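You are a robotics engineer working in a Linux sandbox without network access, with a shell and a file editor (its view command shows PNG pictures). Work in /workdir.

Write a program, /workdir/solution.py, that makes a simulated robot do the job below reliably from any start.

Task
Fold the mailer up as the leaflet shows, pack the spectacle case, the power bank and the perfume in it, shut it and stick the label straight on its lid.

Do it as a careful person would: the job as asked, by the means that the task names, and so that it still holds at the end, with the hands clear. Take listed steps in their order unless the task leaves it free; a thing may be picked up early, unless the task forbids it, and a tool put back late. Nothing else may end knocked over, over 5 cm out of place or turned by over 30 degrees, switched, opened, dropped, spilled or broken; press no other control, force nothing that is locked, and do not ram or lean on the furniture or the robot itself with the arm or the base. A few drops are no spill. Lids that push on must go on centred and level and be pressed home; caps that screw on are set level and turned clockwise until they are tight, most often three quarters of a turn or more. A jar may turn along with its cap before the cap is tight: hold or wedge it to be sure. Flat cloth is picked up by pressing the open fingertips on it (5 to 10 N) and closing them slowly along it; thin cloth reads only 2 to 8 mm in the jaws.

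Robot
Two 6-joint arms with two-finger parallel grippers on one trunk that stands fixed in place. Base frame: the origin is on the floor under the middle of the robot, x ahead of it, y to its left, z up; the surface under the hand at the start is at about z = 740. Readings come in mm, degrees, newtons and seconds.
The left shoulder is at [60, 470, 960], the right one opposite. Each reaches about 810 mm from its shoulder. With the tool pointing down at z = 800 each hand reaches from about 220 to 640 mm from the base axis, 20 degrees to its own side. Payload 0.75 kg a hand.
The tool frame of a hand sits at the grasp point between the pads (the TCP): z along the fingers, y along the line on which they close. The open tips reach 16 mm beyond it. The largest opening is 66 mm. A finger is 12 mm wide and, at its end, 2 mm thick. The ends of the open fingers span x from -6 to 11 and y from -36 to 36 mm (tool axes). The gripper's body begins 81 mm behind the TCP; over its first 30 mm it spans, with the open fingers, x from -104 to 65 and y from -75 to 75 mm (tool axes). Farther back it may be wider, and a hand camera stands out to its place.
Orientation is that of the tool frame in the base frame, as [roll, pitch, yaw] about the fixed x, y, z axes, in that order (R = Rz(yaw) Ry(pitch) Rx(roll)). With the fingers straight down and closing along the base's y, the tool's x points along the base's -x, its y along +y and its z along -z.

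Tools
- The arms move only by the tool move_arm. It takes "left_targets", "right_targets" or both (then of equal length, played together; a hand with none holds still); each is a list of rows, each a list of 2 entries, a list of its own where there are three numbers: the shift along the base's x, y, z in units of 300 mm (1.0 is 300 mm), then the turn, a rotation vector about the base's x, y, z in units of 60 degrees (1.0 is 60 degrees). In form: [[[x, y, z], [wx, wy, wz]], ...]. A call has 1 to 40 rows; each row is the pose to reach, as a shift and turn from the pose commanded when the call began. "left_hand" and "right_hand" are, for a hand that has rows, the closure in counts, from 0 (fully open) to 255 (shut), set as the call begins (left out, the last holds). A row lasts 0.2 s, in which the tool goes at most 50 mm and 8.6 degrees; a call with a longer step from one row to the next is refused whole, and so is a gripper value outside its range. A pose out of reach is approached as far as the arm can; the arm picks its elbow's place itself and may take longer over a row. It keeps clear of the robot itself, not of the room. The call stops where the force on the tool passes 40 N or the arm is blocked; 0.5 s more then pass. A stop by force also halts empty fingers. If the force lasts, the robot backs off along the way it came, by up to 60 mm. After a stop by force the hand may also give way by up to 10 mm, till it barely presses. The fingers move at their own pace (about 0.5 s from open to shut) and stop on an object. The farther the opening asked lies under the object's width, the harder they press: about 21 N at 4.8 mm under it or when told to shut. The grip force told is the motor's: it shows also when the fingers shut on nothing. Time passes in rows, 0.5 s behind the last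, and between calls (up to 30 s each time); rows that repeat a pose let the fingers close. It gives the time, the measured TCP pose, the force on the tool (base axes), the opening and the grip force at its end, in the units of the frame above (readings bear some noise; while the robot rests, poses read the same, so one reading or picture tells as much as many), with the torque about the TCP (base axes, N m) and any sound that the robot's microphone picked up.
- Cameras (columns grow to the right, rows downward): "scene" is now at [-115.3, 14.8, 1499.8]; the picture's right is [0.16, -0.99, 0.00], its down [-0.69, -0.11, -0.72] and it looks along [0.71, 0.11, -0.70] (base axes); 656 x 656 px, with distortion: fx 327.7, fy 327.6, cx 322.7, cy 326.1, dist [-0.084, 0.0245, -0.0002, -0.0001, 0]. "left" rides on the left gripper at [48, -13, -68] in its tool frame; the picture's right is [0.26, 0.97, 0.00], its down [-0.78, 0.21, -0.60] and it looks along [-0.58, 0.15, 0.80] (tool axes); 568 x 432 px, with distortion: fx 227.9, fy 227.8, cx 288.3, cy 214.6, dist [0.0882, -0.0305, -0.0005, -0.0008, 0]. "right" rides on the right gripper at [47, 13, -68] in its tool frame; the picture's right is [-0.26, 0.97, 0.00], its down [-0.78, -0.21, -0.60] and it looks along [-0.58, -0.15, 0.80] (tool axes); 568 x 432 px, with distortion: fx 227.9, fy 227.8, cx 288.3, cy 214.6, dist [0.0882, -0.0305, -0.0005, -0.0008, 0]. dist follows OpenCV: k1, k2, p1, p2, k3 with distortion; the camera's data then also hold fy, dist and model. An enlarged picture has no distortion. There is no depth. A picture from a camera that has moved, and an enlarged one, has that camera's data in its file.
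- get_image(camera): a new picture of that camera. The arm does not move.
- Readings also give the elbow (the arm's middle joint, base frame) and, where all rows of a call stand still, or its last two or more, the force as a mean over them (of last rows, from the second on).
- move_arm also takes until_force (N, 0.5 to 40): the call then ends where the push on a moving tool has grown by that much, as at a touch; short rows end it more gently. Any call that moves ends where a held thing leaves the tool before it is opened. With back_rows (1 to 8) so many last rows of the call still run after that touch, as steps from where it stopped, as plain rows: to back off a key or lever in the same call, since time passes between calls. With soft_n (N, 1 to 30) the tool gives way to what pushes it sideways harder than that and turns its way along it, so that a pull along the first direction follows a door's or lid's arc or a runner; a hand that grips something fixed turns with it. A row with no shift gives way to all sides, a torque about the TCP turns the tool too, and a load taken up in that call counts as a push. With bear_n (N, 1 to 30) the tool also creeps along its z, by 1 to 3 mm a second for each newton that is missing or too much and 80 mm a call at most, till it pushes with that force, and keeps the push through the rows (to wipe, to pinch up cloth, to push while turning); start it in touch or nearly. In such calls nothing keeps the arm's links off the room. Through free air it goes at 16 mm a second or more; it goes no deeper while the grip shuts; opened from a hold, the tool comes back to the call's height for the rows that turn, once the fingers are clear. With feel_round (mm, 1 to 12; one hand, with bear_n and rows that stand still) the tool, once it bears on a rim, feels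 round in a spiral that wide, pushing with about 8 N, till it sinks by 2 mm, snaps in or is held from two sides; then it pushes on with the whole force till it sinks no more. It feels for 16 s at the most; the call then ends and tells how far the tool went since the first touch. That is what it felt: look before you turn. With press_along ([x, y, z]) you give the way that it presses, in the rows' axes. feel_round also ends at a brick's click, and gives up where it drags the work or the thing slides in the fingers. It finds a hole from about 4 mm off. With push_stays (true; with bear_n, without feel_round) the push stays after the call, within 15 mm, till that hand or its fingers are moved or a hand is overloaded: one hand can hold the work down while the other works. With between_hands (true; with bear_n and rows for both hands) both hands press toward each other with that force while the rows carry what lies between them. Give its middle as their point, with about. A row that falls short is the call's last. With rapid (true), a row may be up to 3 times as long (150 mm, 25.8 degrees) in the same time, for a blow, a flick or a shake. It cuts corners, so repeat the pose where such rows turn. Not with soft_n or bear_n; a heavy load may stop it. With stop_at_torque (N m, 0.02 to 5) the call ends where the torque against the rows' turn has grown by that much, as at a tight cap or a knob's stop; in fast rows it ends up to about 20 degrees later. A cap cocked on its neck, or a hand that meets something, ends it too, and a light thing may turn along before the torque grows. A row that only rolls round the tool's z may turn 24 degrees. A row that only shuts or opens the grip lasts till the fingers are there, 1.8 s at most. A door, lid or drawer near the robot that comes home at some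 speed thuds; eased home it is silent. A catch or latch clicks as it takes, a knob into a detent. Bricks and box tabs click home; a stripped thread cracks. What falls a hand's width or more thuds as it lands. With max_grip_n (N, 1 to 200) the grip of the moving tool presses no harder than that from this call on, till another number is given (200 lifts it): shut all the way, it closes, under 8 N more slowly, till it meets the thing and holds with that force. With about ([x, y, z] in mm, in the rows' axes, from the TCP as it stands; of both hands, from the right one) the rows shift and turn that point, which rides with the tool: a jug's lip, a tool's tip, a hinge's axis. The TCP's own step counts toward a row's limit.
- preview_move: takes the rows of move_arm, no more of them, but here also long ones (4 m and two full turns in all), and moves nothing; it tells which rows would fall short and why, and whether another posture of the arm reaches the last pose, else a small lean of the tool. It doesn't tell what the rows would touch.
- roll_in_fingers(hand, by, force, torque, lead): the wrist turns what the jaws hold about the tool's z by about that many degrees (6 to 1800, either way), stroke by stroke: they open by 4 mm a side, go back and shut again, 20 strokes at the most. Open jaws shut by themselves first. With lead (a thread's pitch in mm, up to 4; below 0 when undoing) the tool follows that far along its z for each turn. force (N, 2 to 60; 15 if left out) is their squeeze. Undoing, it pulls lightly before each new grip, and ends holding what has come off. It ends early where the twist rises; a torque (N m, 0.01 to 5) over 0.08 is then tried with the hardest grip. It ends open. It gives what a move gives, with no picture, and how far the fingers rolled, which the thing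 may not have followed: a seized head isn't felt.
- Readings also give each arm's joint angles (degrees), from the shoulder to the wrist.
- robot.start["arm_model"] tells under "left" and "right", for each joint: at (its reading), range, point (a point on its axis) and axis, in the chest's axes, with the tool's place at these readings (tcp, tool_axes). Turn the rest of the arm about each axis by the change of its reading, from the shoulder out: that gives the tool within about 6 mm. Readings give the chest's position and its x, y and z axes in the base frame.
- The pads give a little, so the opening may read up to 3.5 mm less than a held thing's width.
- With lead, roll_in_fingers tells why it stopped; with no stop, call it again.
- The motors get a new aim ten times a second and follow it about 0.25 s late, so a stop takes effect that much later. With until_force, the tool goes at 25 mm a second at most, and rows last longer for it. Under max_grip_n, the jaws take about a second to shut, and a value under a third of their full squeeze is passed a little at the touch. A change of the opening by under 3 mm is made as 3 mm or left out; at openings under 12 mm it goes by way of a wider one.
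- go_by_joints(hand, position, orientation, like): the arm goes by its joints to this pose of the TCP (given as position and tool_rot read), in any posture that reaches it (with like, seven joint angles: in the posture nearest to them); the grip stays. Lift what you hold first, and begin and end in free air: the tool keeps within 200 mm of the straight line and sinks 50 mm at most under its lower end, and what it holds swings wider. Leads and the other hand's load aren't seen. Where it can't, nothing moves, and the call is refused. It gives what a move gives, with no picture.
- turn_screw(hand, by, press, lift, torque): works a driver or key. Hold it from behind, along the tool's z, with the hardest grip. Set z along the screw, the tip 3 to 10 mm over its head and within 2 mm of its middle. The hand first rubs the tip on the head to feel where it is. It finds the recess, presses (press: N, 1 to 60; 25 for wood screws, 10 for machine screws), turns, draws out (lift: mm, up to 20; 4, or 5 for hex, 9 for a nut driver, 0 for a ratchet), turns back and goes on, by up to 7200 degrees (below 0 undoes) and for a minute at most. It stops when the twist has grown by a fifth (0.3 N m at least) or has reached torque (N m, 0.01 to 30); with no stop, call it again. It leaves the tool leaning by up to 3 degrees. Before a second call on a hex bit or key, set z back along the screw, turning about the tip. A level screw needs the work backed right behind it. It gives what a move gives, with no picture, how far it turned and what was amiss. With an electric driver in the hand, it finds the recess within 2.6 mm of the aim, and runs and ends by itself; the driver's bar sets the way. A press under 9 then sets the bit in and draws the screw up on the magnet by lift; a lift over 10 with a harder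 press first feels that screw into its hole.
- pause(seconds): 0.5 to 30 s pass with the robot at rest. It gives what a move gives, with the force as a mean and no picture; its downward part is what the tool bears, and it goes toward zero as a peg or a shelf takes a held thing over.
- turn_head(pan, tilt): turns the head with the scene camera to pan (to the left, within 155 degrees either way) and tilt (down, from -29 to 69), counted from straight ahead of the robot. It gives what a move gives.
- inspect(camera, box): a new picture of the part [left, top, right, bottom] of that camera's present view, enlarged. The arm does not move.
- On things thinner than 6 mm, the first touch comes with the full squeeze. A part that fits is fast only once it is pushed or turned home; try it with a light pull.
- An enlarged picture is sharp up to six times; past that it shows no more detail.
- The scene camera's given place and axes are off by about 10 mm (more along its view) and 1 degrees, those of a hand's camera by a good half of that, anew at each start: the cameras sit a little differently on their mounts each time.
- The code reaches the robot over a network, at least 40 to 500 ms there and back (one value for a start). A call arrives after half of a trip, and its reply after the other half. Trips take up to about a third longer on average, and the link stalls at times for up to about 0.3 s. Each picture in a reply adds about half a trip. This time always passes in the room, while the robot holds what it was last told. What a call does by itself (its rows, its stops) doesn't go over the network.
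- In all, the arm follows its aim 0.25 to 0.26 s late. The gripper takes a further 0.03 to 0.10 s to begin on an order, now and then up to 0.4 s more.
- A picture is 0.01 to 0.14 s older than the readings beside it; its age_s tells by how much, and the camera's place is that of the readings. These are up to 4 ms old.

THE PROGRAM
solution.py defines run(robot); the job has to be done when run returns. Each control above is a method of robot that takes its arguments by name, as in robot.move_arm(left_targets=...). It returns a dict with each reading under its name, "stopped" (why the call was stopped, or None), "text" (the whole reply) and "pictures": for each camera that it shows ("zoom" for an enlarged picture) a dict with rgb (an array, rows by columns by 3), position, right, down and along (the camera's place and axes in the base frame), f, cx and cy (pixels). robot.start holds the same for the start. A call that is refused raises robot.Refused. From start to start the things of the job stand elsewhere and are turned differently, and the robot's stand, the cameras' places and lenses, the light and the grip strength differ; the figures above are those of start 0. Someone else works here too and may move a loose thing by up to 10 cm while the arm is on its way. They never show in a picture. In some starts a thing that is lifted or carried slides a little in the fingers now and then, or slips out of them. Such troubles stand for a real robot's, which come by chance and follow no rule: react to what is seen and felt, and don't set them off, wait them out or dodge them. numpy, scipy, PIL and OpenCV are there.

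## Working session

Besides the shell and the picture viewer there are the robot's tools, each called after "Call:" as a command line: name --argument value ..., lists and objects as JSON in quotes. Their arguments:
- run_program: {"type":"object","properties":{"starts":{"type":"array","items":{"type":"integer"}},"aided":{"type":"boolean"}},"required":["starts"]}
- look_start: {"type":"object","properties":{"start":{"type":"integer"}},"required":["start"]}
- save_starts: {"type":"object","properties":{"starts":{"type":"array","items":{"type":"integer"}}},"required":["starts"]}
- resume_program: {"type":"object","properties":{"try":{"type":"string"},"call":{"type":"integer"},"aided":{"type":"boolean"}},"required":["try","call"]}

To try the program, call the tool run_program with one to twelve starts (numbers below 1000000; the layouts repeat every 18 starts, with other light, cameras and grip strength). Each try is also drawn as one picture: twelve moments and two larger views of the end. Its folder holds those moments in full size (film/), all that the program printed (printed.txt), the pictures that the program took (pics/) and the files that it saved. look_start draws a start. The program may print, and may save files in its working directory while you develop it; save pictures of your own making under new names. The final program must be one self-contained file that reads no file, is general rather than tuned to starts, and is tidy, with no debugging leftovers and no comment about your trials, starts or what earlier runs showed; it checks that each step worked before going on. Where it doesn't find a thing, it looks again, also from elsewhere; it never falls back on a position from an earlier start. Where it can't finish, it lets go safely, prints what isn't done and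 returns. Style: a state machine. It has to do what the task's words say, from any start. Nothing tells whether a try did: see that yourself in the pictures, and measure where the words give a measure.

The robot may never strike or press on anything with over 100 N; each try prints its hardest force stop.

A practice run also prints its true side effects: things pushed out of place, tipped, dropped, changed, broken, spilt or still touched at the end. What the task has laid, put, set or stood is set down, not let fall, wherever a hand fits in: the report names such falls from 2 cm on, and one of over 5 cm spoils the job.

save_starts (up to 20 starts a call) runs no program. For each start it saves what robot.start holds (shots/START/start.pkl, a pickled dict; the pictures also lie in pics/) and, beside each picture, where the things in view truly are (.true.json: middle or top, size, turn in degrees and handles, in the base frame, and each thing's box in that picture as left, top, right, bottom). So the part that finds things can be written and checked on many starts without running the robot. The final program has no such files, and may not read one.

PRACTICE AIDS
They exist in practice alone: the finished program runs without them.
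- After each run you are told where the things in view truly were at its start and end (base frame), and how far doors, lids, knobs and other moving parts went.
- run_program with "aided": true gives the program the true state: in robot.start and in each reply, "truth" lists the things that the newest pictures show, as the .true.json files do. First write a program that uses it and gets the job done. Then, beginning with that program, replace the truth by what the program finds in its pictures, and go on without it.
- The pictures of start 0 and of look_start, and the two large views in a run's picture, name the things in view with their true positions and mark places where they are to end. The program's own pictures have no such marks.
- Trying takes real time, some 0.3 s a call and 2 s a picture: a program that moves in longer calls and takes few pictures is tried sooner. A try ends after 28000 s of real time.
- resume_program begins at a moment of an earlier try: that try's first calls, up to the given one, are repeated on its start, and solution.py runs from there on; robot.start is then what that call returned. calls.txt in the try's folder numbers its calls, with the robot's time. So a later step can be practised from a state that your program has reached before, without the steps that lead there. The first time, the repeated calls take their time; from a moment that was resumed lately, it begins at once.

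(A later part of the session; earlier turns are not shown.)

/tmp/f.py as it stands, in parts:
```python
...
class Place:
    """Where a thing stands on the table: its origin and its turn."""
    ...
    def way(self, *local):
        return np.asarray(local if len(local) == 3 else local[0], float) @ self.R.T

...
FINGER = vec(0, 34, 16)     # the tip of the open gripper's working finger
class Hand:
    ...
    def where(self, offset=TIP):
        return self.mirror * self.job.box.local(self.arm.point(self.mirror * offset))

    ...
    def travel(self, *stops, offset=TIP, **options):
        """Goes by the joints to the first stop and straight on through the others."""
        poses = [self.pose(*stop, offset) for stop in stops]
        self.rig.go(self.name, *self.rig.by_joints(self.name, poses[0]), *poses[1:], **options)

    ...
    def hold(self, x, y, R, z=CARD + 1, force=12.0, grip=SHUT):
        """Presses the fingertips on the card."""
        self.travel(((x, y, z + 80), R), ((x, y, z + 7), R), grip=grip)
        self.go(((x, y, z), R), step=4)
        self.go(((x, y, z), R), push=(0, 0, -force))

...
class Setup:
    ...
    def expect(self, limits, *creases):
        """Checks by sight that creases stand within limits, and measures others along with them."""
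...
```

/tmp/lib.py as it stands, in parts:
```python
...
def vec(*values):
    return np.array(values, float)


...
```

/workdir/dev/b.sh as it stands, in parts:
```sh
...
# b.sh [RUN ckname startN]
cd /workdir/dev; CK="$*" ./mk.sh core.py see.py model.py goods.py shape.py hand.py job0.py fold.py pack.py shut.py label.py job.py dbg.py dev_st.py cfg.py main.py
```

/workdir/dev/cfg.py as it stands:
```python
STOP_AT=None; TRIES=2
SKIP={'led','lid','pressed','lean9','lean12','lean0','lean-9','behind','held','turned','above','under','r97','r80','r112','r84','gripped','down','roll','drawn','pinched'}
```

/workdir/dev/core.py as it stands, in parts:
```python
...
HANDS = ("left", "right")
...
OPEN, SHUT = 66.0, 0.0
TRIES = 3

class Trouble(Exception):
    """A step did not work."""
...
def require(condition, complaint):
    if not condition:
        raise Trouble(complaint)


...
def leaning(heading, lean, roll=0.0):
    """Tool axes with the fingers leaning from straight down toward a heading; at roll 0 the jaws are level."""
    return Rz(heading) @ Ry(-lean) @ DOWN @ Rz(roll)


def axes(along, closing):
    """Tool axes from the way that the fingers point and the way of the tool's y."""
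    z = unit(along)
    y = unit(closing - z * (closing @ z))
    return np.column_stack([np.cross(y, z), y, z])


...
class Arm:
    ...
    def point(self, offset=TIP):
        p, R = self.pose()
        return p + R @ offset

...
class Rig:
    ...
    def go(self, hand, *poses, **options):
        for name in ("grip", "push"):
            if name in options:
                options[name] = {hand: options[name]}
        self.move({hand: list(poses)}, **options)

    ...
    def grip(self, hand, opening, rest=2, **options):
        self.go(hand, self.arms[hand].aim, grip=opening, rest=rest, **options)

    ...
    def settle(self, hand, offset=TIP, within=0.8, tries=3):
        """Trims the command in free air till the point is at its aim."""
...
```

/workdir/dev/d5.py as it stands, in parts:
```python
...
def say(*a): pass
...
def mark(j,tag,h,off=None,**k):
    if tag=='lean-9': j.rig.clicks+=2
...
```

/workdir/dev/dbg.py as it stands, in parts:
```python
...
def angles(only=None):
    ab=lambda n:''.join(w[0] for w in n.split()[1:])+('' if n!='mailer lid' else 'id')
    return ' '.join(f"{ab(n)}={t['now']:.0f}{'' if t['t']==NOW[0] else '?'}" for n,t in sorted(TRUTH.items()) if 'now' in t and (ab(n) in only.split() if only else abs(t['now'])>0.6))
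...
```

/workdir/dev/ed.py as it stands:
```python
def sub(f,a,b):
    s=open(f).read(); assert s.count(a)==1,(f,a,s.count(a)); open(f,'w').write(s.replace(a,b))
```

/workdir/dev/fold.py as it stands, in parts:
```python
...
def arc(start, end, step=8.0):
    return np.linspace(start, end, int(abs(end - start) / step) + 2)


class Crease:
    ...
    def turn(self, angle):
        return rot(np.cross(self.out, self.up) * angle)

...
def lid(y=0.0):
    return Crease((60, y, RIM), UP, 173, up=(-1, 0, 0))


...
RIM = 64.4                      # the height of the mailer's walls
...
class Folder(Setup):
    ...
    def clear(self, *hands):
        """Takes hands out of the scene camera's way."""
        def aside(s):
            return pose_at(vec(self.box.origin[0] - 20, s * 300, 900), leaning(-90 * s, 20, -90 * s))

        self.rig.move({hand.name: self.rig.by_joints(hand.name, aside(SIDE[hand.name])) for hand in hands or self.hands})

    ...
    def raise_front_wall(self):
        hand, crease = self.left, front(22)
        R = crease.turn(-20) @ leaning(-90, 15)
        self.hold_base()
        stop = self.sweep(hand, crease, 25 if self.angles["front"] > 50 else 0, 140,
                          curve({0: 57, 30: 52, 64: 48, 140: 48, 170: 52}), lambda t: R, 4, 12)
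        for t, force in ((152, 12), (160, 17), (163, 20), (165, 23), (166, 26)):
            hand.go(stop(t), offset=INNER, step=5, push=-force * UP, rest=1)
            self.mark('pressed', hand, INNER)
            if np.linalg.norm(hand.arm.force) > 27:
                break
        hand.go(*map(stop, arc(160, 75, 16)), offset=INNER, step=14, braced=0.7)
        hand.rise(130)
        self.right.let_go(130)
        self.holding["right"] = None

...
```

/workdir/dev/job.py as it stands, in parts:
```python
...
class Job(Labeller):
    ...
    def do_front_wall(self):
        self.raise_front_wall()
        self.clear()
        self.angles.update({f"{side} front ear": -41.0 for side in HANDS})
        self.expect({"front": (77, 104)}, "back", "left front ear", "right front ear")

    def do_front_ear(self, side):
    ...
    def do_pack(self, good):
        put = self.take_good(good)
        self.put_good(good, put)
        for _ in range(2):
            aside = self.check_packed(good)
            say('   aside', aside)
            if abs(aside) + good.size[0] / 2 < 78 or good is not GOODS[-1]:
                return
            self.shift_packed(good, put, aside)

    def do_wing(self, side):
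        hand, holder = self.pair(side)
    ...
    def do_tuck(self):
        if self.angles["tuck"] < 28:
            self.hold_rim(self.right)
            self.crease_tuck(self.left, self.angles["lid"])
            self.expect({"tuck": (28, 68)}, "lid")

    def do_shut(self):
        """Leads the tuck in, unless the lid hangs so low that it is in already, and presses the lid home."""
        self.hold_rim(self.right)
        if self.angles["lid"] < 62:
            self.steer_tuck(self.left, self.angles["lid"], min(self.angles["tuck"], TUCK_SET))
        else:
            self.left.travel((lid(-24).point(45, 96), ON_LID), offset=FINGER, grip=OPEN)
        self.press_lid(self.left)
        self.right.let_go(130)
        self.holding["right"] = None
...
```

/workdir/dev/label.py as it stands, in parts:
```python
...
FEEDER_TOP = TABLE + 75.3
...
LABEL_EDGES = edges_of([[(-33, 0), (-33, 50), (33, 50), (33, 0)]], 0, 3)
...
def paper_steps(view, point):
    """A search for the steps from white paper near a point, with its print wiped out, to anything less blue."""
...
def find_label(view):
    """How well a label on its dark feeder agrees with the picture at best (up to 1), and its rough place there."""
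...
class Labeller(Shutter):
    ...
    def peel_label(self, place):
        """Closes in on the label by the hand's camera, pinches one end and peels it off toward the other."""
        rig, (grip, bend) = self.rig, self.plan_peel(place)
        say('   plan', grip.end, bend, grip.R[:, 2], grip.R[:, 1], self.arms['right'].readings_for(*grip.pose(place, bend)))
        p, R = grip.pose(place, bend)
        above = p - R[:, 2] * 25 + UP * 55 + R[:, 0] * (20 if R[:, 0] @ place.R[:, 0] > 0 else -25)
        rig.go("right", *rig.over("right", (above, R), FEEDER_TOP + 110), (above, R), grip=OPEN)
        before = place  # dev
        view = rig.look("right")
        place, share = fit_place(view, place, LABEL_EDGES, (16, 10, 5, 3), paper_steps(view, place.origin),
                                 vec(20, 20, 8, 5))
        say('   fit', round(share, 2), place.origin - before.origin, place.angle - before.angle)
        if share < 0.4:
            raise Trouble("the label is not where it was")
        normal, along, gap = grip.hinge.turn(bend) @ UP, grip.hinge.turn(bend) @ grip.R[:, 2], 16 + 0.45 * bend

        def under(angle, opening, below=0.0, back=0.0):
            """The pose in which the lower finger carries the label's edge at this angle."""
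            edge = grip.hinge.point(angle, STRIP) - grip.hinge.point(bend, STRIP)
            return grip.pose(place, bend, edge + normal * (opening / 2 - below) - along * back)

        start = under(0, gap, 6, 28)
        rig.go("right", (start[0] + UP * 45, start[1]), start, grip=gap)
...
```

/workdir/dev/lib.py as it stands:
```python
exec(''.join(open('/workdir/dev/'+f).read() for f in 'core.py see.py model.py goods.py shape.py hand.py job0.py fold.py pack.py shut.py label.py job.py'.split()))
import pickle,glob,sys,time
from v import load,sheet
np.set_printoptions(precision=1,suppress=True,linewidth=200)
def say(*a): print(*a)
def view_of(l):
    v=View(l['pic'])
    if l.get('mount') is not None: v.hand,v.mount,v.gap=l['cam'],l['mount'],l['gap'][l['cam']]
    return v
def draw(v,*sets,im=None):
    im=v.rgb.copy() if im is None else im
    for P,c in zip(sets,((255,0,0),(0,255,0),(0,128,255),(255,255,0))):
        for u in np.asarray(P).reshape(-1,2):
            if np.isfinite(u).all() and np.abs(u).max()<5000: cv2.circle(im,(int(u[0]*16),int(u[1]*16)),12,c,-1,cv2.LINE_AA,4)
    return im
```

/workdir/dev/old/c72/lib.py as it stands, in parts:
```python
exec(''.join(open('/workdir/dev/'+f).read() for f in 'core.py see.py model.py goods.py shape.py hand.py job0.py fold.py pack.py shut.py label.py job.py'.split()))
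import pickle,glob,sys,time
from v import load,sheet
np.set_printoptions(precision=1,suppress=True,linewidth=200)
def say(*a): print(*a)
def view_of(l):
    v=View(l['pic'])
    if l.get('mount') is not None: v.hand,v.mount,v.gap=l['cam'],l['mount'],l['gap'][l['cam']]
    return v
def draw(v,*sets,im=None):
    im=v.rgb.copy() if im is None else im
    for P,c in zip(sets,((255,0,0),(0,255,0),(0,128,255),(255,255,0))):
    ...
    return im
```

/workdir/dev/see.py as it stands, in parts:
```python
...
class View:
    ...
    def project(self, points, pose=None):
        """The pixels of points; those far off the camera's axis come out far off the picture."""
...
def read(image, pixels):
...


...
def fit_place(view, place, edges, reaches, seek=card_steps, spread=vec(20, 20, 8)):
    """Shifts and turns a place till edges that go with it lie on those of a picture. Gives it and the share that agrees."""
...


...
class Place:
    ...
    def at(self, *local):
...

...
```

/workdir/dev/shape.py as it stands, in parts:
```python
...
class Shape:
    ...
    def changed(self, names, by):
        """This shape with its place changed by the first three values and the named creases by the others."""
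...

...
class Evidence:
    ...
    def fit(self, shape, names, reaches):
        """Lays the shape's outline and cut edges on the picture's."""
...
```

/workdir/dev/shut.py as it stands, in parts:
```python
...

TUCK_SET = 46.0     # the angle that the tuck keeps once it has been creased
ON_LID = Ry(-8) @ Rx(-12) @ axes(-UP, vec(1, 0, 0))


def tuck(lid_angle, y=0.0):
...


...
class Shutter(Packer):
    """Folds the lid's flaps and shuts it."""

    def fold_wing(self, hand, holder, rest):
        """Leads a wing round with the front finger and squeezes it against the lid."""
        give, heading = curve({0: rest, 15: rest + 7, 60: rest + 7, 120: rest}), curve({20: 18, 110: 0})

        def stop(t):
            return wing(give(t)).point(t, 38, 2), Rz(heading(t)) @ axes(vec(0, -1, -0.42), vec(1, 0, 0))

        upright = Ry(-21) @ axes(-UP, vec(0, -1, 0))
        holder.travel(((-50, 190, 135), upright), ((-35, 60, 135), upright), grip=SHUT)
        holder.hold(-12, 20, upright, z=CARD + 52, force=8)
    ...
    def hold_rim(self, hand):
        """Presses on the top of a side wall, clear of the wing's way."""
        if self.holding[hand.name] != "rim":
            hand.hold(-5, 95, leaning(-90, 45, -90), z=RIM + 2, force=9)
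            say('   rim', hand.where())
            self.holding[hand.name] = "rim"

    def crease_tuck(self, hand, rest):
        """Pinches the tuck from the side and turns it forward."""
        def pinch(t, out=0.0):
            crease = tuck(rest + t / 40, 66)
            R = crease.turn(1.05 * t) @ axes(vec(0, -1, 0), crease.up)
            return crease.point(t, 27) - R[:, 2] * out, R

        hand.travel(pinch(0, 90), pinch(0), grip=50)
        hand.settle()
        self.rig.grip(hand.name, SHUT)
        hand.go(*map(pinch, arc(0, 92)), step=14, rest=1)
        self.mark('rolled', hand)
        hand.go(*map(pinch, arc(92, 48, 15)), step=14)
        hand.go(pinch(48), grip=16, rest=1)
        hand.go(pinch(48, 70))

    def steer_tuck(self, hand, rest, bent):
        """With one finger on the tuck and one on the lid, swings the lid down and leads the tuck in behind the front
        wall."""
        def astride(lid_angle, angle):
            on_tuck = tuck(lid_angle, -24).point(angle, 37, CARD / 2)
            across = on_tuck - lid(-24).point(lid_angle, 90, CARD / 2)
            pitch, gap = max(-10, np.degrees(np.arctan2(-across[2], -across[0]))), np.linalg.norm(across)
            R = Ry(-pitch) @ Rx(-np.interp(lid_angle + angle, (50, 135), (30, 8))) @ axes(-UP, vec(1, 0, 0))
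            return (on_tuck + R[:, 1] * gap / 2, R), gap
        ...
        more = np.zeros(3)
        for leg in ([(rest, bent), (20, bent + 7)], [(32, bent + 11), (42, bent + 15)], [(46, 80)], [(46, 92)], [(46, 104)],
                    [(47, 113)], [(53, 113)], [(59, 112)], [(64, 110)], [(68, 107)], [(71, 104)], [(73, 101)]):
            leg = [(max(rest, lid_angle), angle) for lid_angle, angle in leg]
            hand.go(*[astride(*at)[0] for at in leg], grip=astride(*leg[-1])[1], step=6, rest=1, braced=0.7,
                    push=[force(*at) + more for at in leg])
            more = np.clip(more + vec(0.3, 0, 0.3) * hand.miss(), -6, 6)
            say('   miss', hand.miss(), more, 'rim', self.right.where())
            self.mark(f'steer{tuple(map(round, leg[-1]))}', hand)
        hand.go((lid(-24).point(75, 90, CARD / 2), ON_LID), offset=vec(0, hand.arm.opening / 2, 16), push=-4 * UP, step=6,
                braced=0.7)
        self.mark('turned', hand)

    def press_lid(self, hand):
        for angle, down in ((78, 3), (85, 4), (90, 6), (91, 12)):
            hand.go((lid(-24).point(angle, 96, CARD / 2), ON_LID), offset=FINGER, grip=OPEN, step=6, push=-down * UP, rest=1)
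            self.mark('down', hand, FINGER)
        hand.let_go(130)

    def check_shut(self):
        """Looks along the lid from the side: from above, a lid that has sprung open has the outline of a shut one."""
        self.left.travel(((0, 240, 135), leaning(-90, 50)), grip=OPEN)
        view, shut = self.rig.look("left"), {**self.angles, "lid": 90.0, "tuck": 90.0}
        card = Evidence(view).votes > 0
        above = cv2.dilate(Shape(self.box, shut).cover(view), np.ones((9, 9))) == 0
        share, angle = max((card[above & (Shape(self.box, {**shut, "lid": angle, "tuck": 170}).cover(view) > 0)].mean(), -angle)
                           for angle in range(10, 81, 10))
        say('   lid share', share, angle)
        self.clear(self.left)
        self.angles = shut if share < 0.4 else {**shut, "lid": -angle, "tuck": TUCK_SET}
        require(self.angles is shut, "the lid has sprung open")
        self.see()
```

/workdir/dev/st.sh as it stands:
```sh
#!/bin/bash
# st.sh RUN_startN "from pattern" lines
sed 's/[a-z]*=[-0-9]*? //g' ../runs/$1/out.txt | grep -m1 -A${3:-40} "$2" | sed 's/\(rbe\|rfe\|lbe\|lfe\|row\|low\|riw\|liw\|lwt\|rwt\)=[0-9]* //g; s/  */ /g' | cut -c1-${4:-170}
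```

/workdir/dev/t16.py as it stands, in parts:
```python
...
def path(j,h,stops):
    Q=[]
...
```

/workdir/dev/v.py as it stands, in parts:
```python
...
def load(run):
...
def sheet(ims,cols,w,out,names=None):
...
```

```bash
cd /workdir/dev && grep -n "^def fit_place" -A16 *.py | grep -v "^old" | head -40; grep -n "^def fit_outline" -A42 see.py; grep -n "^def steps_across" -A22 see.py; grep -n "^def open_view" -A26 see.py goods.py | cut -d- -f3- | head -40; cat > t55.py <<'E'
exec(open('lib.py').read())
import re
def cases(pat):
    for d in sorted(glob.glob(f'../runs/{pat}')):
        try: L=load(d.split('/')[-1])
        except Exception: continue
        for i,l in enumerate(L):
            if l['name']=='peel the label' and l['cam']=='right' and i+1<len(L) and L[i+1]['name']=='round':
                k=max(j for j in range(i) if L[j]['cam']=='scene'); yield d.split('/')[-1],i,l,L[k]
if __name__=='__main__':
    C=list(cases('104_start116'))[:1]+list(cases('104_start111')); ims=[]
    for n,i,l,s in C:
        vs=view_of(s); p0=find_label(vs)[1]; p0=fit_place(vs,p0,LABEL_EDGES,(8,5,3),paper_steps(vs,p0.origin))[0]
        v=view_of(l); p,share=fit_place(v,p0,LABEL_EDGES,(16,10,5,3),paper_steps(v,p0.origin),vec(20,20,8,5))
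        print(n,p.origin-p0.origin,share); ims.append(draw(v,v.project(p0.at(LABEL_EDGES[0])),v.project(p.at(LABEL_EDGES[0]))))
    sheet(ims,2,760,'/workdir/pics/v.png')
E
python3 t55.py
```

```text
see.py:114:def fit_place(view, place, edges, reaches, seek=card_steps, spread=vec(20, 20, 8)):
see.py-115-    """Shifts and turns a place till edges that go with it lie on those of a picture. Gives it and the share that agrees."""
see.py-116-    by, _, agree = fit_outline(view, lambda v: view.project(place.changed(v).at(edges)), spread, reaches, seek)
see.py-117-    return place.changed(by), agree.mean()
see.py-118-
see.py-119-
see.py-120-# ---------------------------------------------------------------- the flat blank
see.py-121-
see.py-122-CARD = 2.8
see.py-123-BLANK = [[(-121.5, 12), (-121.5, 94), (-119.6, 96), (-118, 124), (-104, 148), (-66.5, 148), (-62.3, 144)],
see.py-124-         [(-60.3, 150), (-60.3, 160)], [(-56, 162), (-53, 226), (-44, 226)], [(-18, 226), (18, 226)],
see.py-125-         [(44, 226), (53, 226), (56, 162)], [(62.3, 144), (66.5, 148), (104, 148), (118, 124), (119.6, 98)],
see.py-126-         [(128, 99), (130.5, 104), (137, 112.7), (147, 122.4), (161, 132), (174.5, 140), (211.5, 140), (231, 87.5)],
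see.py-127-         [(240, 82), (274, 82), (281, 80.5), (288, 76), (293, 69), (295, 61), (295, 0)]]
see.py-128-SLOTS = [line for x in (-43.5, 18.5) for line in ([(x, 88.3), (x + 25, 88.3)], [(x + 25, 93), (x, 93)])]
see.py-129-
see.py-130-
95:def fit_outline(view, pixels_for, spread, reaches, seek=card_steps):
96-    """Finds the values at which edges lie on those of a picture; pixels_for turns values into the edges' pixels.
97-
98-    Gives the values, their information matrix and which edge points agree."""
99-    values = np.zeros(len(spread))
100-    for reach in reaches:
101-        pixels = pixels_for(values)
102-        n = across(pixels)
103-        found, ok = seek(view, pixels[0], n, reach)
104-
105-        def misses(v):
106-            return np.r_[((pixels_for(v)[0] - found) * n).sum(1) * ok, 0.5 * v / spread]
107-
108-        fit = least_squares(misses, values, loss="soft_l1" if reach > 10 else "cauchy", f_scale=max(0.5, reach / 6),
109-                            max_nfev=12)
110-        values = fit.x
111-    return values, fit.jac.T @ fit.jac / 0.25, ok & (np.abs(fit.fun[:-len(spread)]) < 0.4 * reaches[-1])
112-
113-
114-def fit_place(view, place, edges, reaches, seek=card_steps, spread=vec(20, 20, 8)):
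115-    """Shifts and turns a place till edges that go with it lie on those of a picture. Gives it and the share that agrees."""
116-    by, _, agree = fit_outline(view, lambda v: view.project(place.changed(v).at(edges)), spread, reaches, seek)
117-    return place.changed(by), agree.mean()
118-
119-
120-# ---------------------------------------------------------------- the flat blank
121-
122-CARD = 2.8
123-BLANK = [[(-121.5, 12), (-121.5, 94), (-119.6, 96), (-118, 124), (-104, 148), (-66.5, 148), (-62.3, 144)],
124-         [(-60.3, 150), (-60.3, 160)], [(-56, 162), (-53, 226), (-44, 226)], [(-18, 226), (18, 226)],
125-         [(44, 226), (53, 226), (56, 162)], [(62.3, 144), (66.5, 148), (104, 148), (118, 124), (119.6, 98)],
126-         [(128, 99), (130.5, 104), (137, 112.7), (147, 122.4), (161, 132), (174.5, 140), (211.5, 140), (231, 87.5)],
127-         [(240, 82), (274, 82), (281, 80.5), (288, 76), (293, 69), (295, 61), (295, 0)]]
128-SLOTS = [line for x in (-43.5, 18.5) for line in ([(x, 88.3), (x + 25, 88.3)], [(x + 25, 93), (x, 93)])]
129-
130-
131-def edges_of(lines, z, step=6.0):
132-    """Points along lines and their mirror images, with the way along and the way out (to the left of a line)."""
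133-    points, along, outward = [], [], []
134-    for line in lines:
135-        for a, b in zip(np.array(line, float), np.array(line[1:], float)):
136-            count, d = max(1, int(np.linalg.norm(b - a) / step)), unit(b - a)
137-            for t in (np.arange(count) + 0.5) / count:
73:def steps_across(image, u, n, reach, usable=None):
74-    """Seeks, across each edge, the steepest drop of an image. Gives its pixels and its height."""
75-    steps = np.arange(-reach - 6, reach + 6.01, 0.5)
76-    line = u[:, None] + n[:, None] * steps[None, :, None]
77-    values = read(image, line)
78-    drop = np.nan_to_num(values[:, 10:-14] - values[:, 14:-10])
79-    if usable is not None:
80-        usable = read(usable.astype(np.float32), line) > 0.5
81-        drop *= usable[:, 24:] & usable[:, :-24]
82-    steps, rows = steps[12:-12], np.arange(len(u))
83-    k = np.argmax(drop * (1 - 0.3 * np.abs(steps) / reach), 1)
84-    before, best, after = (drop[rows, np.clip(k + i, 0, len(steps) - 1)] for i in (-1, 0, 1))
85-    fine = steps[k] + 0.25 * np.clip((before - after) / (before + after - 2 * best - 1e-9), -1, 1)
86-    return u + n * fine[:, None], best
87-
88-
89-def card_steps(view, u, n, reach):
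90-    """Seeks the steps from brown card to a pale ground. Gives their pixels and which were found."""
91-    found, height = steps_across(view.brown, u, n, reach, view.light > 48)
92-    return found, height > 0.035
93-
94-
95-def fit_outline(view, pixels_for, spread, reaches, seek=card_steps):
goods.py:17:def open_view(view):
    """The mask of the pixels that neither the platform nor the camera's own fingers can hide."""
    rows, columns = np.indices(view.light.shape)[:, ::4, ::4]
    pixels = np.stack([columns, rows], -1)
    rays = view.on_level(pixels, view.pose[0][2] - 1) - view.pose[0]
    free = view.pose[0][0] + rays[:, 0] * max(0.0, view.pose[0][2] - PLATFORM[1]) > PLATFORM[0] + 12
    if view.hand:
        local = rays @ view.pose[1] @ view.mount[1].T
        x, y = (view.mount[0] + local * ((TIP[2] - view.mount[0][2]) / np.maximum(local[:, 2:], 1e-3)))[:, :2].T
        free &= (x > 12) | (np.abs(y) < view.gap / 2 - 4)
    return cv2.resize(free.reshape(rows.shape).astype(np.uint8), view.light.shape[::-1], interpolation=cv2.INTER_NEAREST) > 0


def balanced(view):
    """The picture's colours as shares of the table's."""
    pale = view.smooth[::4, ::4].reshape(-1, 3)
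    light = pale.min(1)
    low, high = np.percentile(light, (80, 95))
    return view.smooth / np.median(pale[(light >= low) & (light <= high)], 0)


def coloured(view, colour, glare=False):
    """The mask of the pixels that are red, green or black; with glare, also of those that a highlight has paled."""
    r, g, b = np.moveaxis(balanced(view), -1, 0)
    plain = {"red": (r > 1.45 * g + 0.02) & (b > 0.72 * g), "green": (g > 1.35 * r + 0.02) & (g > 1.08 * b),
             "black": (np.maximum(r, g) < 0.42) & (r < 1.12 * b + 0.02) & (g < 1.3 * r + 0.02)}
    paled = {"red": (r > g + 0.1) & (b > g - 0.05), "green": (g > r + 0.05) & (g > b + 0.01),
104_start116 [  7.7 -25.2  20.1] 0.4166666666666667
104_start111 [-1.   0.1  2.2] 0.7314814814814815
```

View /workdir/pics/v.png

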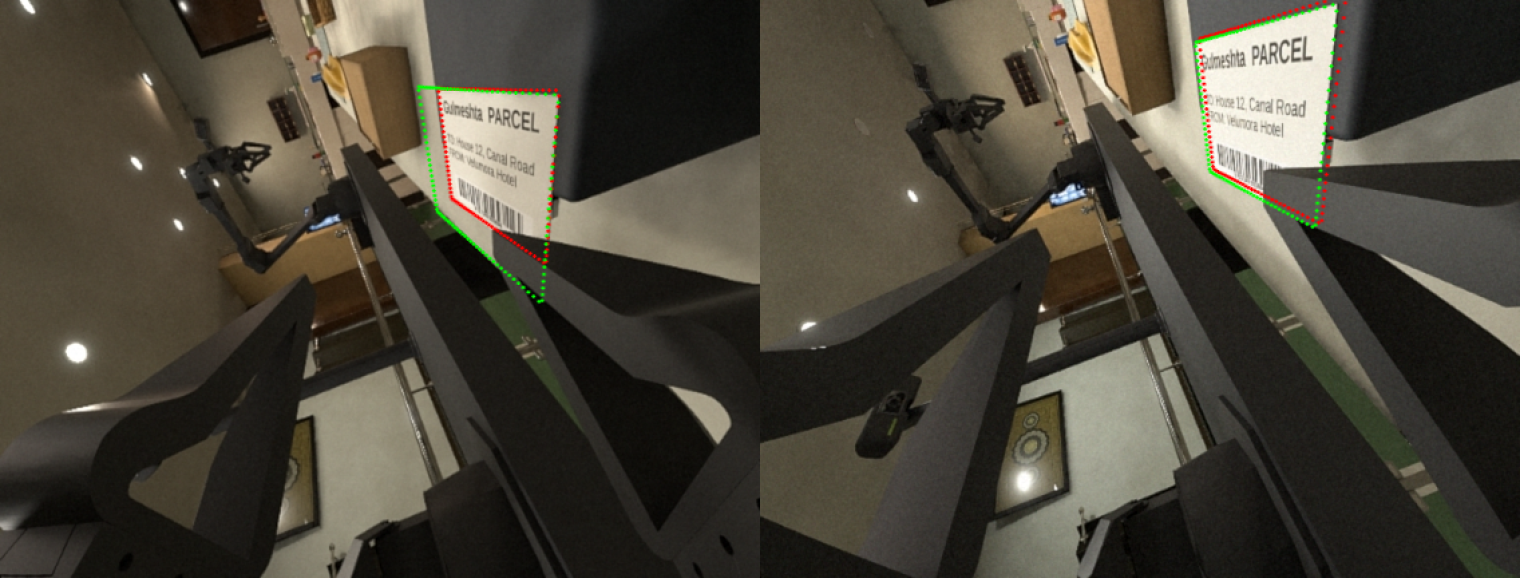

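```bash
cd /workdir/dev && cat > t56.py <<'E'
__name__='x'; exec(open('t55.py').read())
import os
if os.path.exists('lab_cases.pkl'): C=pickle.load(open('lab_cases.pkl','rb'))
else:
    C=[]
    for pat in ('08[12]_*','092_*','095_*','104_*'):
        for n,i,l,s in cases(pat):
            vs=view_of(s); p0=find_label(vs)[1]; p0=fit_place(vs,p0,LABEL_EDGES,(8,5,3),paper_steps(vs,p0.origin))[0]
            C.append((n,l,(*p0.origin[:2],p0.angle,p0.origin[2])))
    pickle.dump(C,open('lab_cases.pkl','wb'))
rng=np.random.default_rng(0)
def best(v,p0):
    seek=paper_steps(v,p0.origin)
    fits=[fit_place(v,p0,LABEL_EDGES,(r,0.6*r+1,4,3),seek,vec(20,20,8,5)) for r in (5,9,14,20)]
    return max(fits,key=lambda f:f[1]-0.01*abs(f[0].origin[2]-p0.origin[2])),fits
for n,l,p in C:
    v=view_of(l); p0=Place(*p); (b,s),fits=best(v,p0)
    errs=[]
    for k in range(6):
        q=p0.changed(rng.normal(0,1,4)*[3,4,1,2]); (b2,s2),_=best(v,q); errs.append(np.linalg.norm(b2.origin-b.origin))
    print(n,b.origin-p0.origin,round(s,2),[round(float(f[1]),2) for f in fits],np.array(errs))
E
time python3 t56.py
```

```text
081_start0 [ 2.  -4.8 -2.7] 0.73 [0.72, 0.72, 0.73, 0.72] [0.  0.2 0.  0.  0.  0.2]
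081_start10 [-2.5 -3.5 -0.3] 0.69 [0.69, 0.69, 0.69, 0.69] [0.  0.  0.1 0.  0.1 0. ]
081_start11 [ 1.4 -2.8  3.2] 0.8 [0.8, 0.8, 0.8, 0.8] [0.  0.  0.  0.  0.  0.1]
081_start17 [ 0.3 -1.3  4.5] 0.62 [0.62, 0.62, 0.62, 0.62] [0. 0. 0. 0. 0. 0.]
081_start7 [-0.4 -3.3  3.9] 0.96 [0.96, 0.96, 0.96, 0.96] [0. 0. 0. 0. 0. 0.]
081_start8 [-0.9 -0.5  1.7] 0.7 [0.7, 0.7, 0.7, 0.7] [0. 0. 0. 0. 0. 0.]
082_start19 [-0.5 -1.3  2.8] 0.71 [0.7, 0.7, 0.7, 0.71] [0. 0. 0. 0. 0. 0.]
082_start20 [ 1.  -0.8  4.2] 0.7 [0.7, 0.7, 0.7, 0.7] [0. 0. 0. 0. 0. 0.]
082_start3 [ 0.5 -2.1  1. ] 0.67 [0.67, 0.67, 0.67, 0.67] [0. 0. 0. 0. 0. 0.]
082_start32 [-0.3 -3.7  0.8] 0.78 [0.78, 0.78, 0.78, 0.78] [0.2 0.3 0.  0.  0.  0. ]
082_start33 [-1.  -0.2  2.7] 0.7 [0.7, 0.7, 0.7, 0.7] [0. 0. 0. 0. 0. 0.]
092_start40 [ 2.3 -1.   6.9] 0.81 [0.81, 0.81, 0.81, 0.81] [0.  0.  0.1 0.  0.  0. ]
092_start41 [-1.5 -1.5 -0.6] 0.49 [0.49, 0.49, 0.49, 0.49] [0.  0.1 0.  0.1 0.1 0.1]
092_start42 [-0.7 -2.3  1.9] 0.66 [0.66, 0.66, 0.66, 0.66] [0. 0. 0. 0. 0. 0.]
092_start45 [ 1.2 -3.1  0.6] 0.76 [0.76, 0.76, 0.76, 0.76] [0. 0. 0. 0. 0. 0.]
092_start46 [-1.1 -4.7 -0.9] 0.62 [0.61, 0.62, 0.62, 0.62] [0. 0. 0. 0. 0. 0.]
092_start49 [-1.2 -3.6 -0. ] 0.64 [0.64, 0.64, 0.64, 0.64] [0. 0. 0. 0. 0. 0.]
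092_start52 [-0.1 -1.2  2.3] 0.74 [0.74, 0.74, 0.74, 0.74] [ 0.  19.8  0.   0.   0.   0. ]
095_start49 [-1.3 -3.5  0. ] 0.63 [0.63, 0.63, 0.63, 0.63] [0.  0.  0.  0.1 0.  0. ]
104_start111 [-1.   0.1  2.2] 0.74 [0.73, 0.74, 0.74, 0.73] [0.1 0.  0.  0.  0.1 0. ]
104_start113 [-0.3 -2.8  0.7] 0.7 [0.7, 0.7, 0.7, 0.7] [0.1 0.  0.  0.  0.  0. ]
104_start114 [ 1.2 -4.3  5.5] 0.65 [0.65, 0.65, 0.65, 0.65] [0. 0. 0. 0. 0. 0.]
104_start115 [-0.2 -4.9  4.6] 0.85 [0.85, 0.85, 0.85, 0.85] [0.1 0.  0.  0.  0.  0. ]
104_start116 [-0.7  0.3 -0.1] 0.69 [0.69, 0.69, 0.69, 0.42] [0. 0. 0. 0. 0. 0.]
104_start116 [-0.6  0.1 -0.2] 0.7 [0.7, 0.7, 0.7, 0.44] [0.1 0.  0.  0.1 0.  0. ]
104_start119 [ 0.5 -2.6  3. ] 0.82 [0.82, 0.82, 0.82, 0.82] [0. 0. 0. 0. 0. 0.]
104_start120 [-1.  -0.3  1.8] 0.72 [0.72, 0.72, 0.72, 0.72] [ 0.   0.   0.   0.   0.  18.1]
104_start121 [-1.2 -2.1  2.3] 0.75 [0.75, 0.75, 0.75, 0.75] [0. 0. 0. 0. 0. 0.]
real	0m27.435s
user	0m24.441s
sys	0m2.368s
```

```bash
cd /workdir/dev && python3 - <<'E'
from ed import sub
sub('label.py','''        place, share = fit_place(view, place, LABEL_EDGES, (16, 10, 5, 3), paper_steps(view, place.origin),
                                 vec(20, 20, 8, 5))
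''','''        seek = paper_steps(view, place.origin)
        fits = [fit_place(view, place, LABEL_EDGES, (far, 0.6 * far + 1, 4, 3), seek, vec(20, 20, 8, 5)) for far in (5, 9, 14, 20)]
        place, share = max(fits, key=lambda fit: fit[1] - 0.01 * abs(fit[0].origin[2] - FEEDER_TOP))
''')
sub('label.py','''        if share < 0.4:
            raise Trouble("the label is not where it was")
''','''        require(share > 0.4 and abs(place.origin[2] - FEEDER_TOP) < 12, "the label is not where it was")
''')
sub('fold.py','''            if np.linalg.norm(hand.arm.force) > 27:''','''            if np.linalg.norm(hand.arm.force) > (27 if t > 160 else 33):''')
sub('job.py','''        self.raise_front_wall()
        self.clear()
        self.angles.update({f"{side} front ear": -41.0 for side in HANDS})
        self.expect({"front": (77, 104)}, "back", "left front ear", "right front ear")
''','''        for _ in range(2):
            self.raise_front_wall()
            self.clear()
            self.angles.update({f"{side} front ear": -41.0 for side in HANDS})
            self.expect({"front": (77, 104)}, "back", "left front ear", "right front ear")
            if self.angles["front"] >= 86:
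                return
''')
sub('shut.py','''    """Folds the lid's flaps and shuts it."""
''','''    """Folds the lid's flaps and shuts it."""

    rim = 97.5      # how far from the middle the side wall is held
''')
sub('shut.py','''        """Presses on the top of a side wall, clear of the wing's way."""
        if self.holding[hand.name] != "rim":
            hand.hold(-5, 95, leaning(-90, 45, -90), z=RIM + 2, force=9)
            say('   rim', hand.where())
            self.holding[hand.name] = "rim"
''','''        """Presses on the top of a side wall, clear of the wing's way, or checks that the hand still does."""
        if self.holding[hand.name] != "rim":
            hand.hold(-5, self.rim, leaning(-90, 35, 180), z=RIM + 2, force=9)
            say('   rim', hand.where())
            self.holding[hand.name] = "rim"
        if hand.where()[2] < RIM - 6:
            self.rim -= 3
            raise Trouble("the fingertips have slipped off the rim")
''')
sub('shut.py','''    def crease_tuck(self, hand, rest):
        """Pinches the tuck from the side and turns it forward."""
        def pinch(t, out=0.0):
            crease = tuck(rest + t / 40, 66)
            R = crease.turn(1.05 * t) @ axes(vec(0, -1, 0), crease.up)
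            return crease.point(t, 27) - R[:, 2] * out, R

        hand.travel(pinch(0, 90), pinch(0), grip=50)
        hand.settle()
        self.rig.grip(hand.name, SHUT)
        hand.go(*map(pinch, arc(0, 92)), step=14, rest=1)
        self.mark('rolled', hand)
        hand.go(*map(pinch, arc(92, 48, 15)), step=14)
        hand.go(pinch(48), grip=16, rest=1)
        hand.go(pinch(48, 70))
''','''    def crease_tuck(self, hand, rest, bent):
        """Pinches the tuck from the side and turns it forward. A lid that leans far forward is first bent back by it."""
        def pinch(lid_angle, t, out=0.0):
            crease = tuck(lid_angle + t / 40, 66)
            R = crease.turn(1.05 * t) @ axes(vec(0, -1, 0), crease.up)
            return crease.point(t, 27) - R[:, 2] * out, R

        hand.travel(pinch(rest, bent, 90), pinch(rest, bent), grip=50)
        hand.settle()
        self.rig.grip(hand.name, SHUT)
        say('   gap', hand.arm.gap)
        require(hand.arm.gap > 0.6, "the tuck is not between the fingers")
        if rest > LID_STEEP:
            hand.go(*[pinch(t, bent) for t in arc(rest, -32)], step=16)
            self.mark('opened', hand)
            rest = self.angles["lid"] = rest / 2 - 12
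            hand.go(*[pinch(t, bent) for t in arc(-32, rest)], step=16)
        hand.go(*[pinch(rest, t) for t in arc(bent, 92)], step=14, rest=1)
        self.mark('rolled', hand)
        hand.go(*[pinch(rest, t) for t in arc(92, 48, 15)], step=14)
        hand.go(pinch(rest, 48), grip=16, rest=1)
        hand.go(pinch(rest, 48, 70))
''')
sub('shut.py','''been creased
''','''been creased
LID_STEEP = 30.0    # a lid that rests farther forward sinks too soon while the tuck is led in
''')
sub('shut.py','''    def steer_tuck(self, hand, rest, bent):''','''    def steer_tuck(self, hand, holder, rest, bent):''')
sub('shut.py','''            self.mark(f'steer{tuple(map(round, leg[-1]))}', hand)
''','''            self.mark(f'steer{tuple(map(round, leg[-1]))}', hand)
            if leg[-1][0] < 65:
                self.hold_rim(holder)
''')
sub('shut.py','share < 0.4','share < 0.2')
sub('job.py','''        if self.angles["tuck"] < 28:
            self.hold_rim(self.right)
            self.crease_tuck(self.left, self.angles["lid"])
            self.expect({"tuck": (28, 68)}, "lid")

    def do_shut(self):
        """Leads the tuck in, unless the lid hangs so low that it is in already, and presses the lid home."""
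        self.hold_rim(self.right)
        if self.angles["lid"] < 62:
            self.steer_tuck(self.left, self.angles["lid"], min(self.angles["tuck"], TUCK_SET))
        else:
            self.left.travel((lid(-24).point(45, 96), ON_LID), offset=FINGER, grip=OPEN)
        self.press_lid(self.left)
''','''        if not self.tuck_is_in():
            self.hold_rim(self.right)
            self.crease_tuck(self.left, self.angles["lid"], min(self.angles["tuck"], TUCK_SET))
            self.expect({"tuck": (24, 68)}, "lid")

    def do_shut(self):
        if self.tuck_is_in():
            self.left.travel((lid(-24).point(45, 96), ON_LID), offset=FINGER, grip=OPEN)
        else:
            self.hold_rim(self.right)
            self.steer_tuck(self.left, self.right, self.angles["lid"], np.clip(self.angles["tuck"], 40, TUCK_SET))
        self.press_lid(self.left)
''')
sub('shut.py','''    def press_lid(self, hand):''','''    def tuck_is_in(self):
        return self.angles["lid"] > 65 and self.angles["tuck"] > 75

    def press_lid(self, hand):''')
sub('core.py','TRIES = 3','TRIES = 4')
sub('cfg0.py','TRIES=2','TRIES=3')
E
cp cfg0.py cfg.py; grep -n "^def arc" -A4 fold.py
python3 d5.py "
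Hand.where=lambda h,offset=TIP:vec(0,97,68)
_mv=Rig.move
def mv2(rig,paths,**k):
    _mv(rig,paths,**k)
    for a in rig.arms.values(): a.gap=max(a.gap,2)
Rig.move=mv2
for lid_,t in ((-7,0),(38,5),(53,20),(60,46)):
    sweep('tuck %d'%lid_,(364,55,0),Job.do_tuck,xs=(-15,0,30),ys=(-20,0,30),ts=(-4,4),errs=(0,3),lid=lid_,tuck=t)
for lid_,t in ((-7,46),(20,46),(74,99)):
    sweep('shut %d'%lid_,(364,55,0),Job.do_shut,xs=(-15,0,30),ys=(-20,0,30),ts=(-4,4),errs=(0,3),lid=lid_,tuck=t)
"; ./st.sh 104_start112 "## .* lift the lid" 26 200
```

```text
10:def arc(start, end, step=8.0):
11-    return np.linspace(start, end, int(abs(end - start) / step) + 2)
12-
13-
14-class Crease:
tuck -7 (364, 55, 0) 36 bad 0 {} {'range': (34, 'l', 'mv2', 5), 'q5': (27, 'r', 'mv2', 5), 'elbow': (85, 'r', 'mv2', 5)}
tuck 38 (364, 55, 0) 36 bad 0 {} {'range': (24, 'l', 'mv2', 5), 'q5': (27, 'r', 'mv2', 5), 'elbow': (76, 'l', 'mv2', 5)}
tuck 53 (364, 55, 0) 36 bad 0 {} {'range': (25, 'l', 'mv2', 5), 'q5': (27, 'r', 'mv2', 5), 'elbow': (78, 'l', 'mv2', 5)}
tuck 60 (364, 55, 0) 36 bad 0 {} {'range': (27, 'l', 'mv2', 5), 'q5': (27, 'r', 'mv2', 5), 'elbow': (82, 'l', 'mv2', 5)}
shut -7 (364, 55, 0) 36 bad 2 {('l:mv2:5', 30, -20): 2} {'range': (26, 'l', 'mv2', 5), 'q5': (27, 'r', 'mv2', 5), 'elbow': (32, 'l', 'mv2', 5)}
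shut 20 (364, 55, 0) 36 bad 0 {} {'range': (36, 'l', 'mv2', 5), 'q5': (27, 'r', 'mv2', 5), 'elbow': (59, 'l', 'mv2', 5)}
shut 74 (364, 55, 0) 36 bad 0 {} {'range': (36, 'l', 'mv2', 5), 'q5': (37, 'l', 'mv2', 5), 'elbow': (77, 'l', 'mv2', 5)}
## 3 lift the lid 127.6 
 dragged [ 34.7 139.6 6.2] [ 38.6 141. 2.3]
 see 24 [264.3 10.3 -3.9] [ 0.3 -6.7 -0.4] 0.005 lid=-0/0? tilt 0
 dragged [ 36.7 140.2 6. ] [ 39.3 139.4 3.4]
 see 25 [261. 3.6 1.2] [ 1. -7.4 0. ] 0.004 lid=-1/-0? tilt 0
 dragged [ 46.1 140.1 6.2] [ 42.5 146.3 3.7]
 see 26 [291.1 -0. 9.7] [ 1.1 -8. -0.2] 0.007 lid=-1/-0? tilt 0
TROUBLE lift the lid: the mailer does not slide
 trouble 27 l [ 25.2 187.7 103.7] F [ 2.2 -3.1 -1.7] g 0.0 [290. 8. 10.] t 0
 see 28 [290.9 -0.1 9.7] [ 0.9 -8.1 -0.2] 0.007 lid=-1/-0? tilt 0
## checkpoint 4 99 189.6
## 4 lift the lid 189.6 
 dragged [ 39.7 140.3 6.1] [ 41. 143.5 4.6]
 see 29 [305.7 -1.6 16.1] [ 0.7 -8.6 -0.1] 0.007 lid=-1/-0? tilt 0
 pry 2.6/7.8 2.7/6.7 2.6/-3.9 2.6/-4.0 2.7/-4.2 2.8/-4.6 2.8/-5.7 5.3/-6.7 7.7/-7.0 10.8/-7.0 14.2/-7.1 18.8/-7.4 22.0/-8.1 22.5/-8.1 28.0/-11.3 34.0/-37.6
 pried 30 l [182.7 88.6 34. ] F [ 4.2 -6.9 -2.2] g 65.5 llw=1 [303. 0. 19.] t 0
 lid l [234.4 114.2 28.2] F [-3.6 2.8 1. ] g 65.5
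 see 31 [302.4 -7.4 18.5] [ 0.4 -6.4 -0.4] 0.005 lid=-0/0 tilt 0
 dragged [ 39.2 137.4 6. ] [ 40.7 142.3 4.3]
 see 32 [315.4 -7.6 19.8] [ 1.4 -8.6 -0.4] 0.006 lid=-1/0? tilt 0
 pry 2.4/7.3 2.8/4.1 2.7/2.0 2.9/-1.8 2.7/-2.6 2.9/-4.6 2.9/-4.8 3.0/-6.0 5.6/-6.6 10.2/-6.6 13.9/-6.6 17.5/-6.9 21.6/-7.4 25.1/-7.2 26.7/-7.6 29.2/-7.6 32.5/-13.6
 pried 33 l [203.4 108.2 32.5] F [ 5.3 -2.9 -3.2] g 65.9 llw=1 lid=1 [312. -7. 23.] t 0
 lid l [232.2 115.4 28.7] F [-2.5 3.9 0.9] g 65.9
 see 34 [311.2 -14.3 22.4] [ 0.2 -6.3 -0.5] 0.004 lid=-0/0 tilt 0
 dragged [ 41.2 141.8 6.1] [ 40. 139.8 4.3]
 see 35 [315.7 -3.3 20.1] [ 1.7 -8.3 -0.4] 0.005 lid=-1/0? tilt 0
 pry 2.3/7.3 2.8/6.6 2.6/-2.5 2.6/-2.7 2.8/-3.3 2.9/-4.2 2.8/-5.2 5.9/-6.6 8.3/-6.6 11.2/-6.6 15.2/-7.0 19.3/-6.9 21.7/-6.8 26.0/-7.5 28.5/-8.3 33.3/-43.5
```

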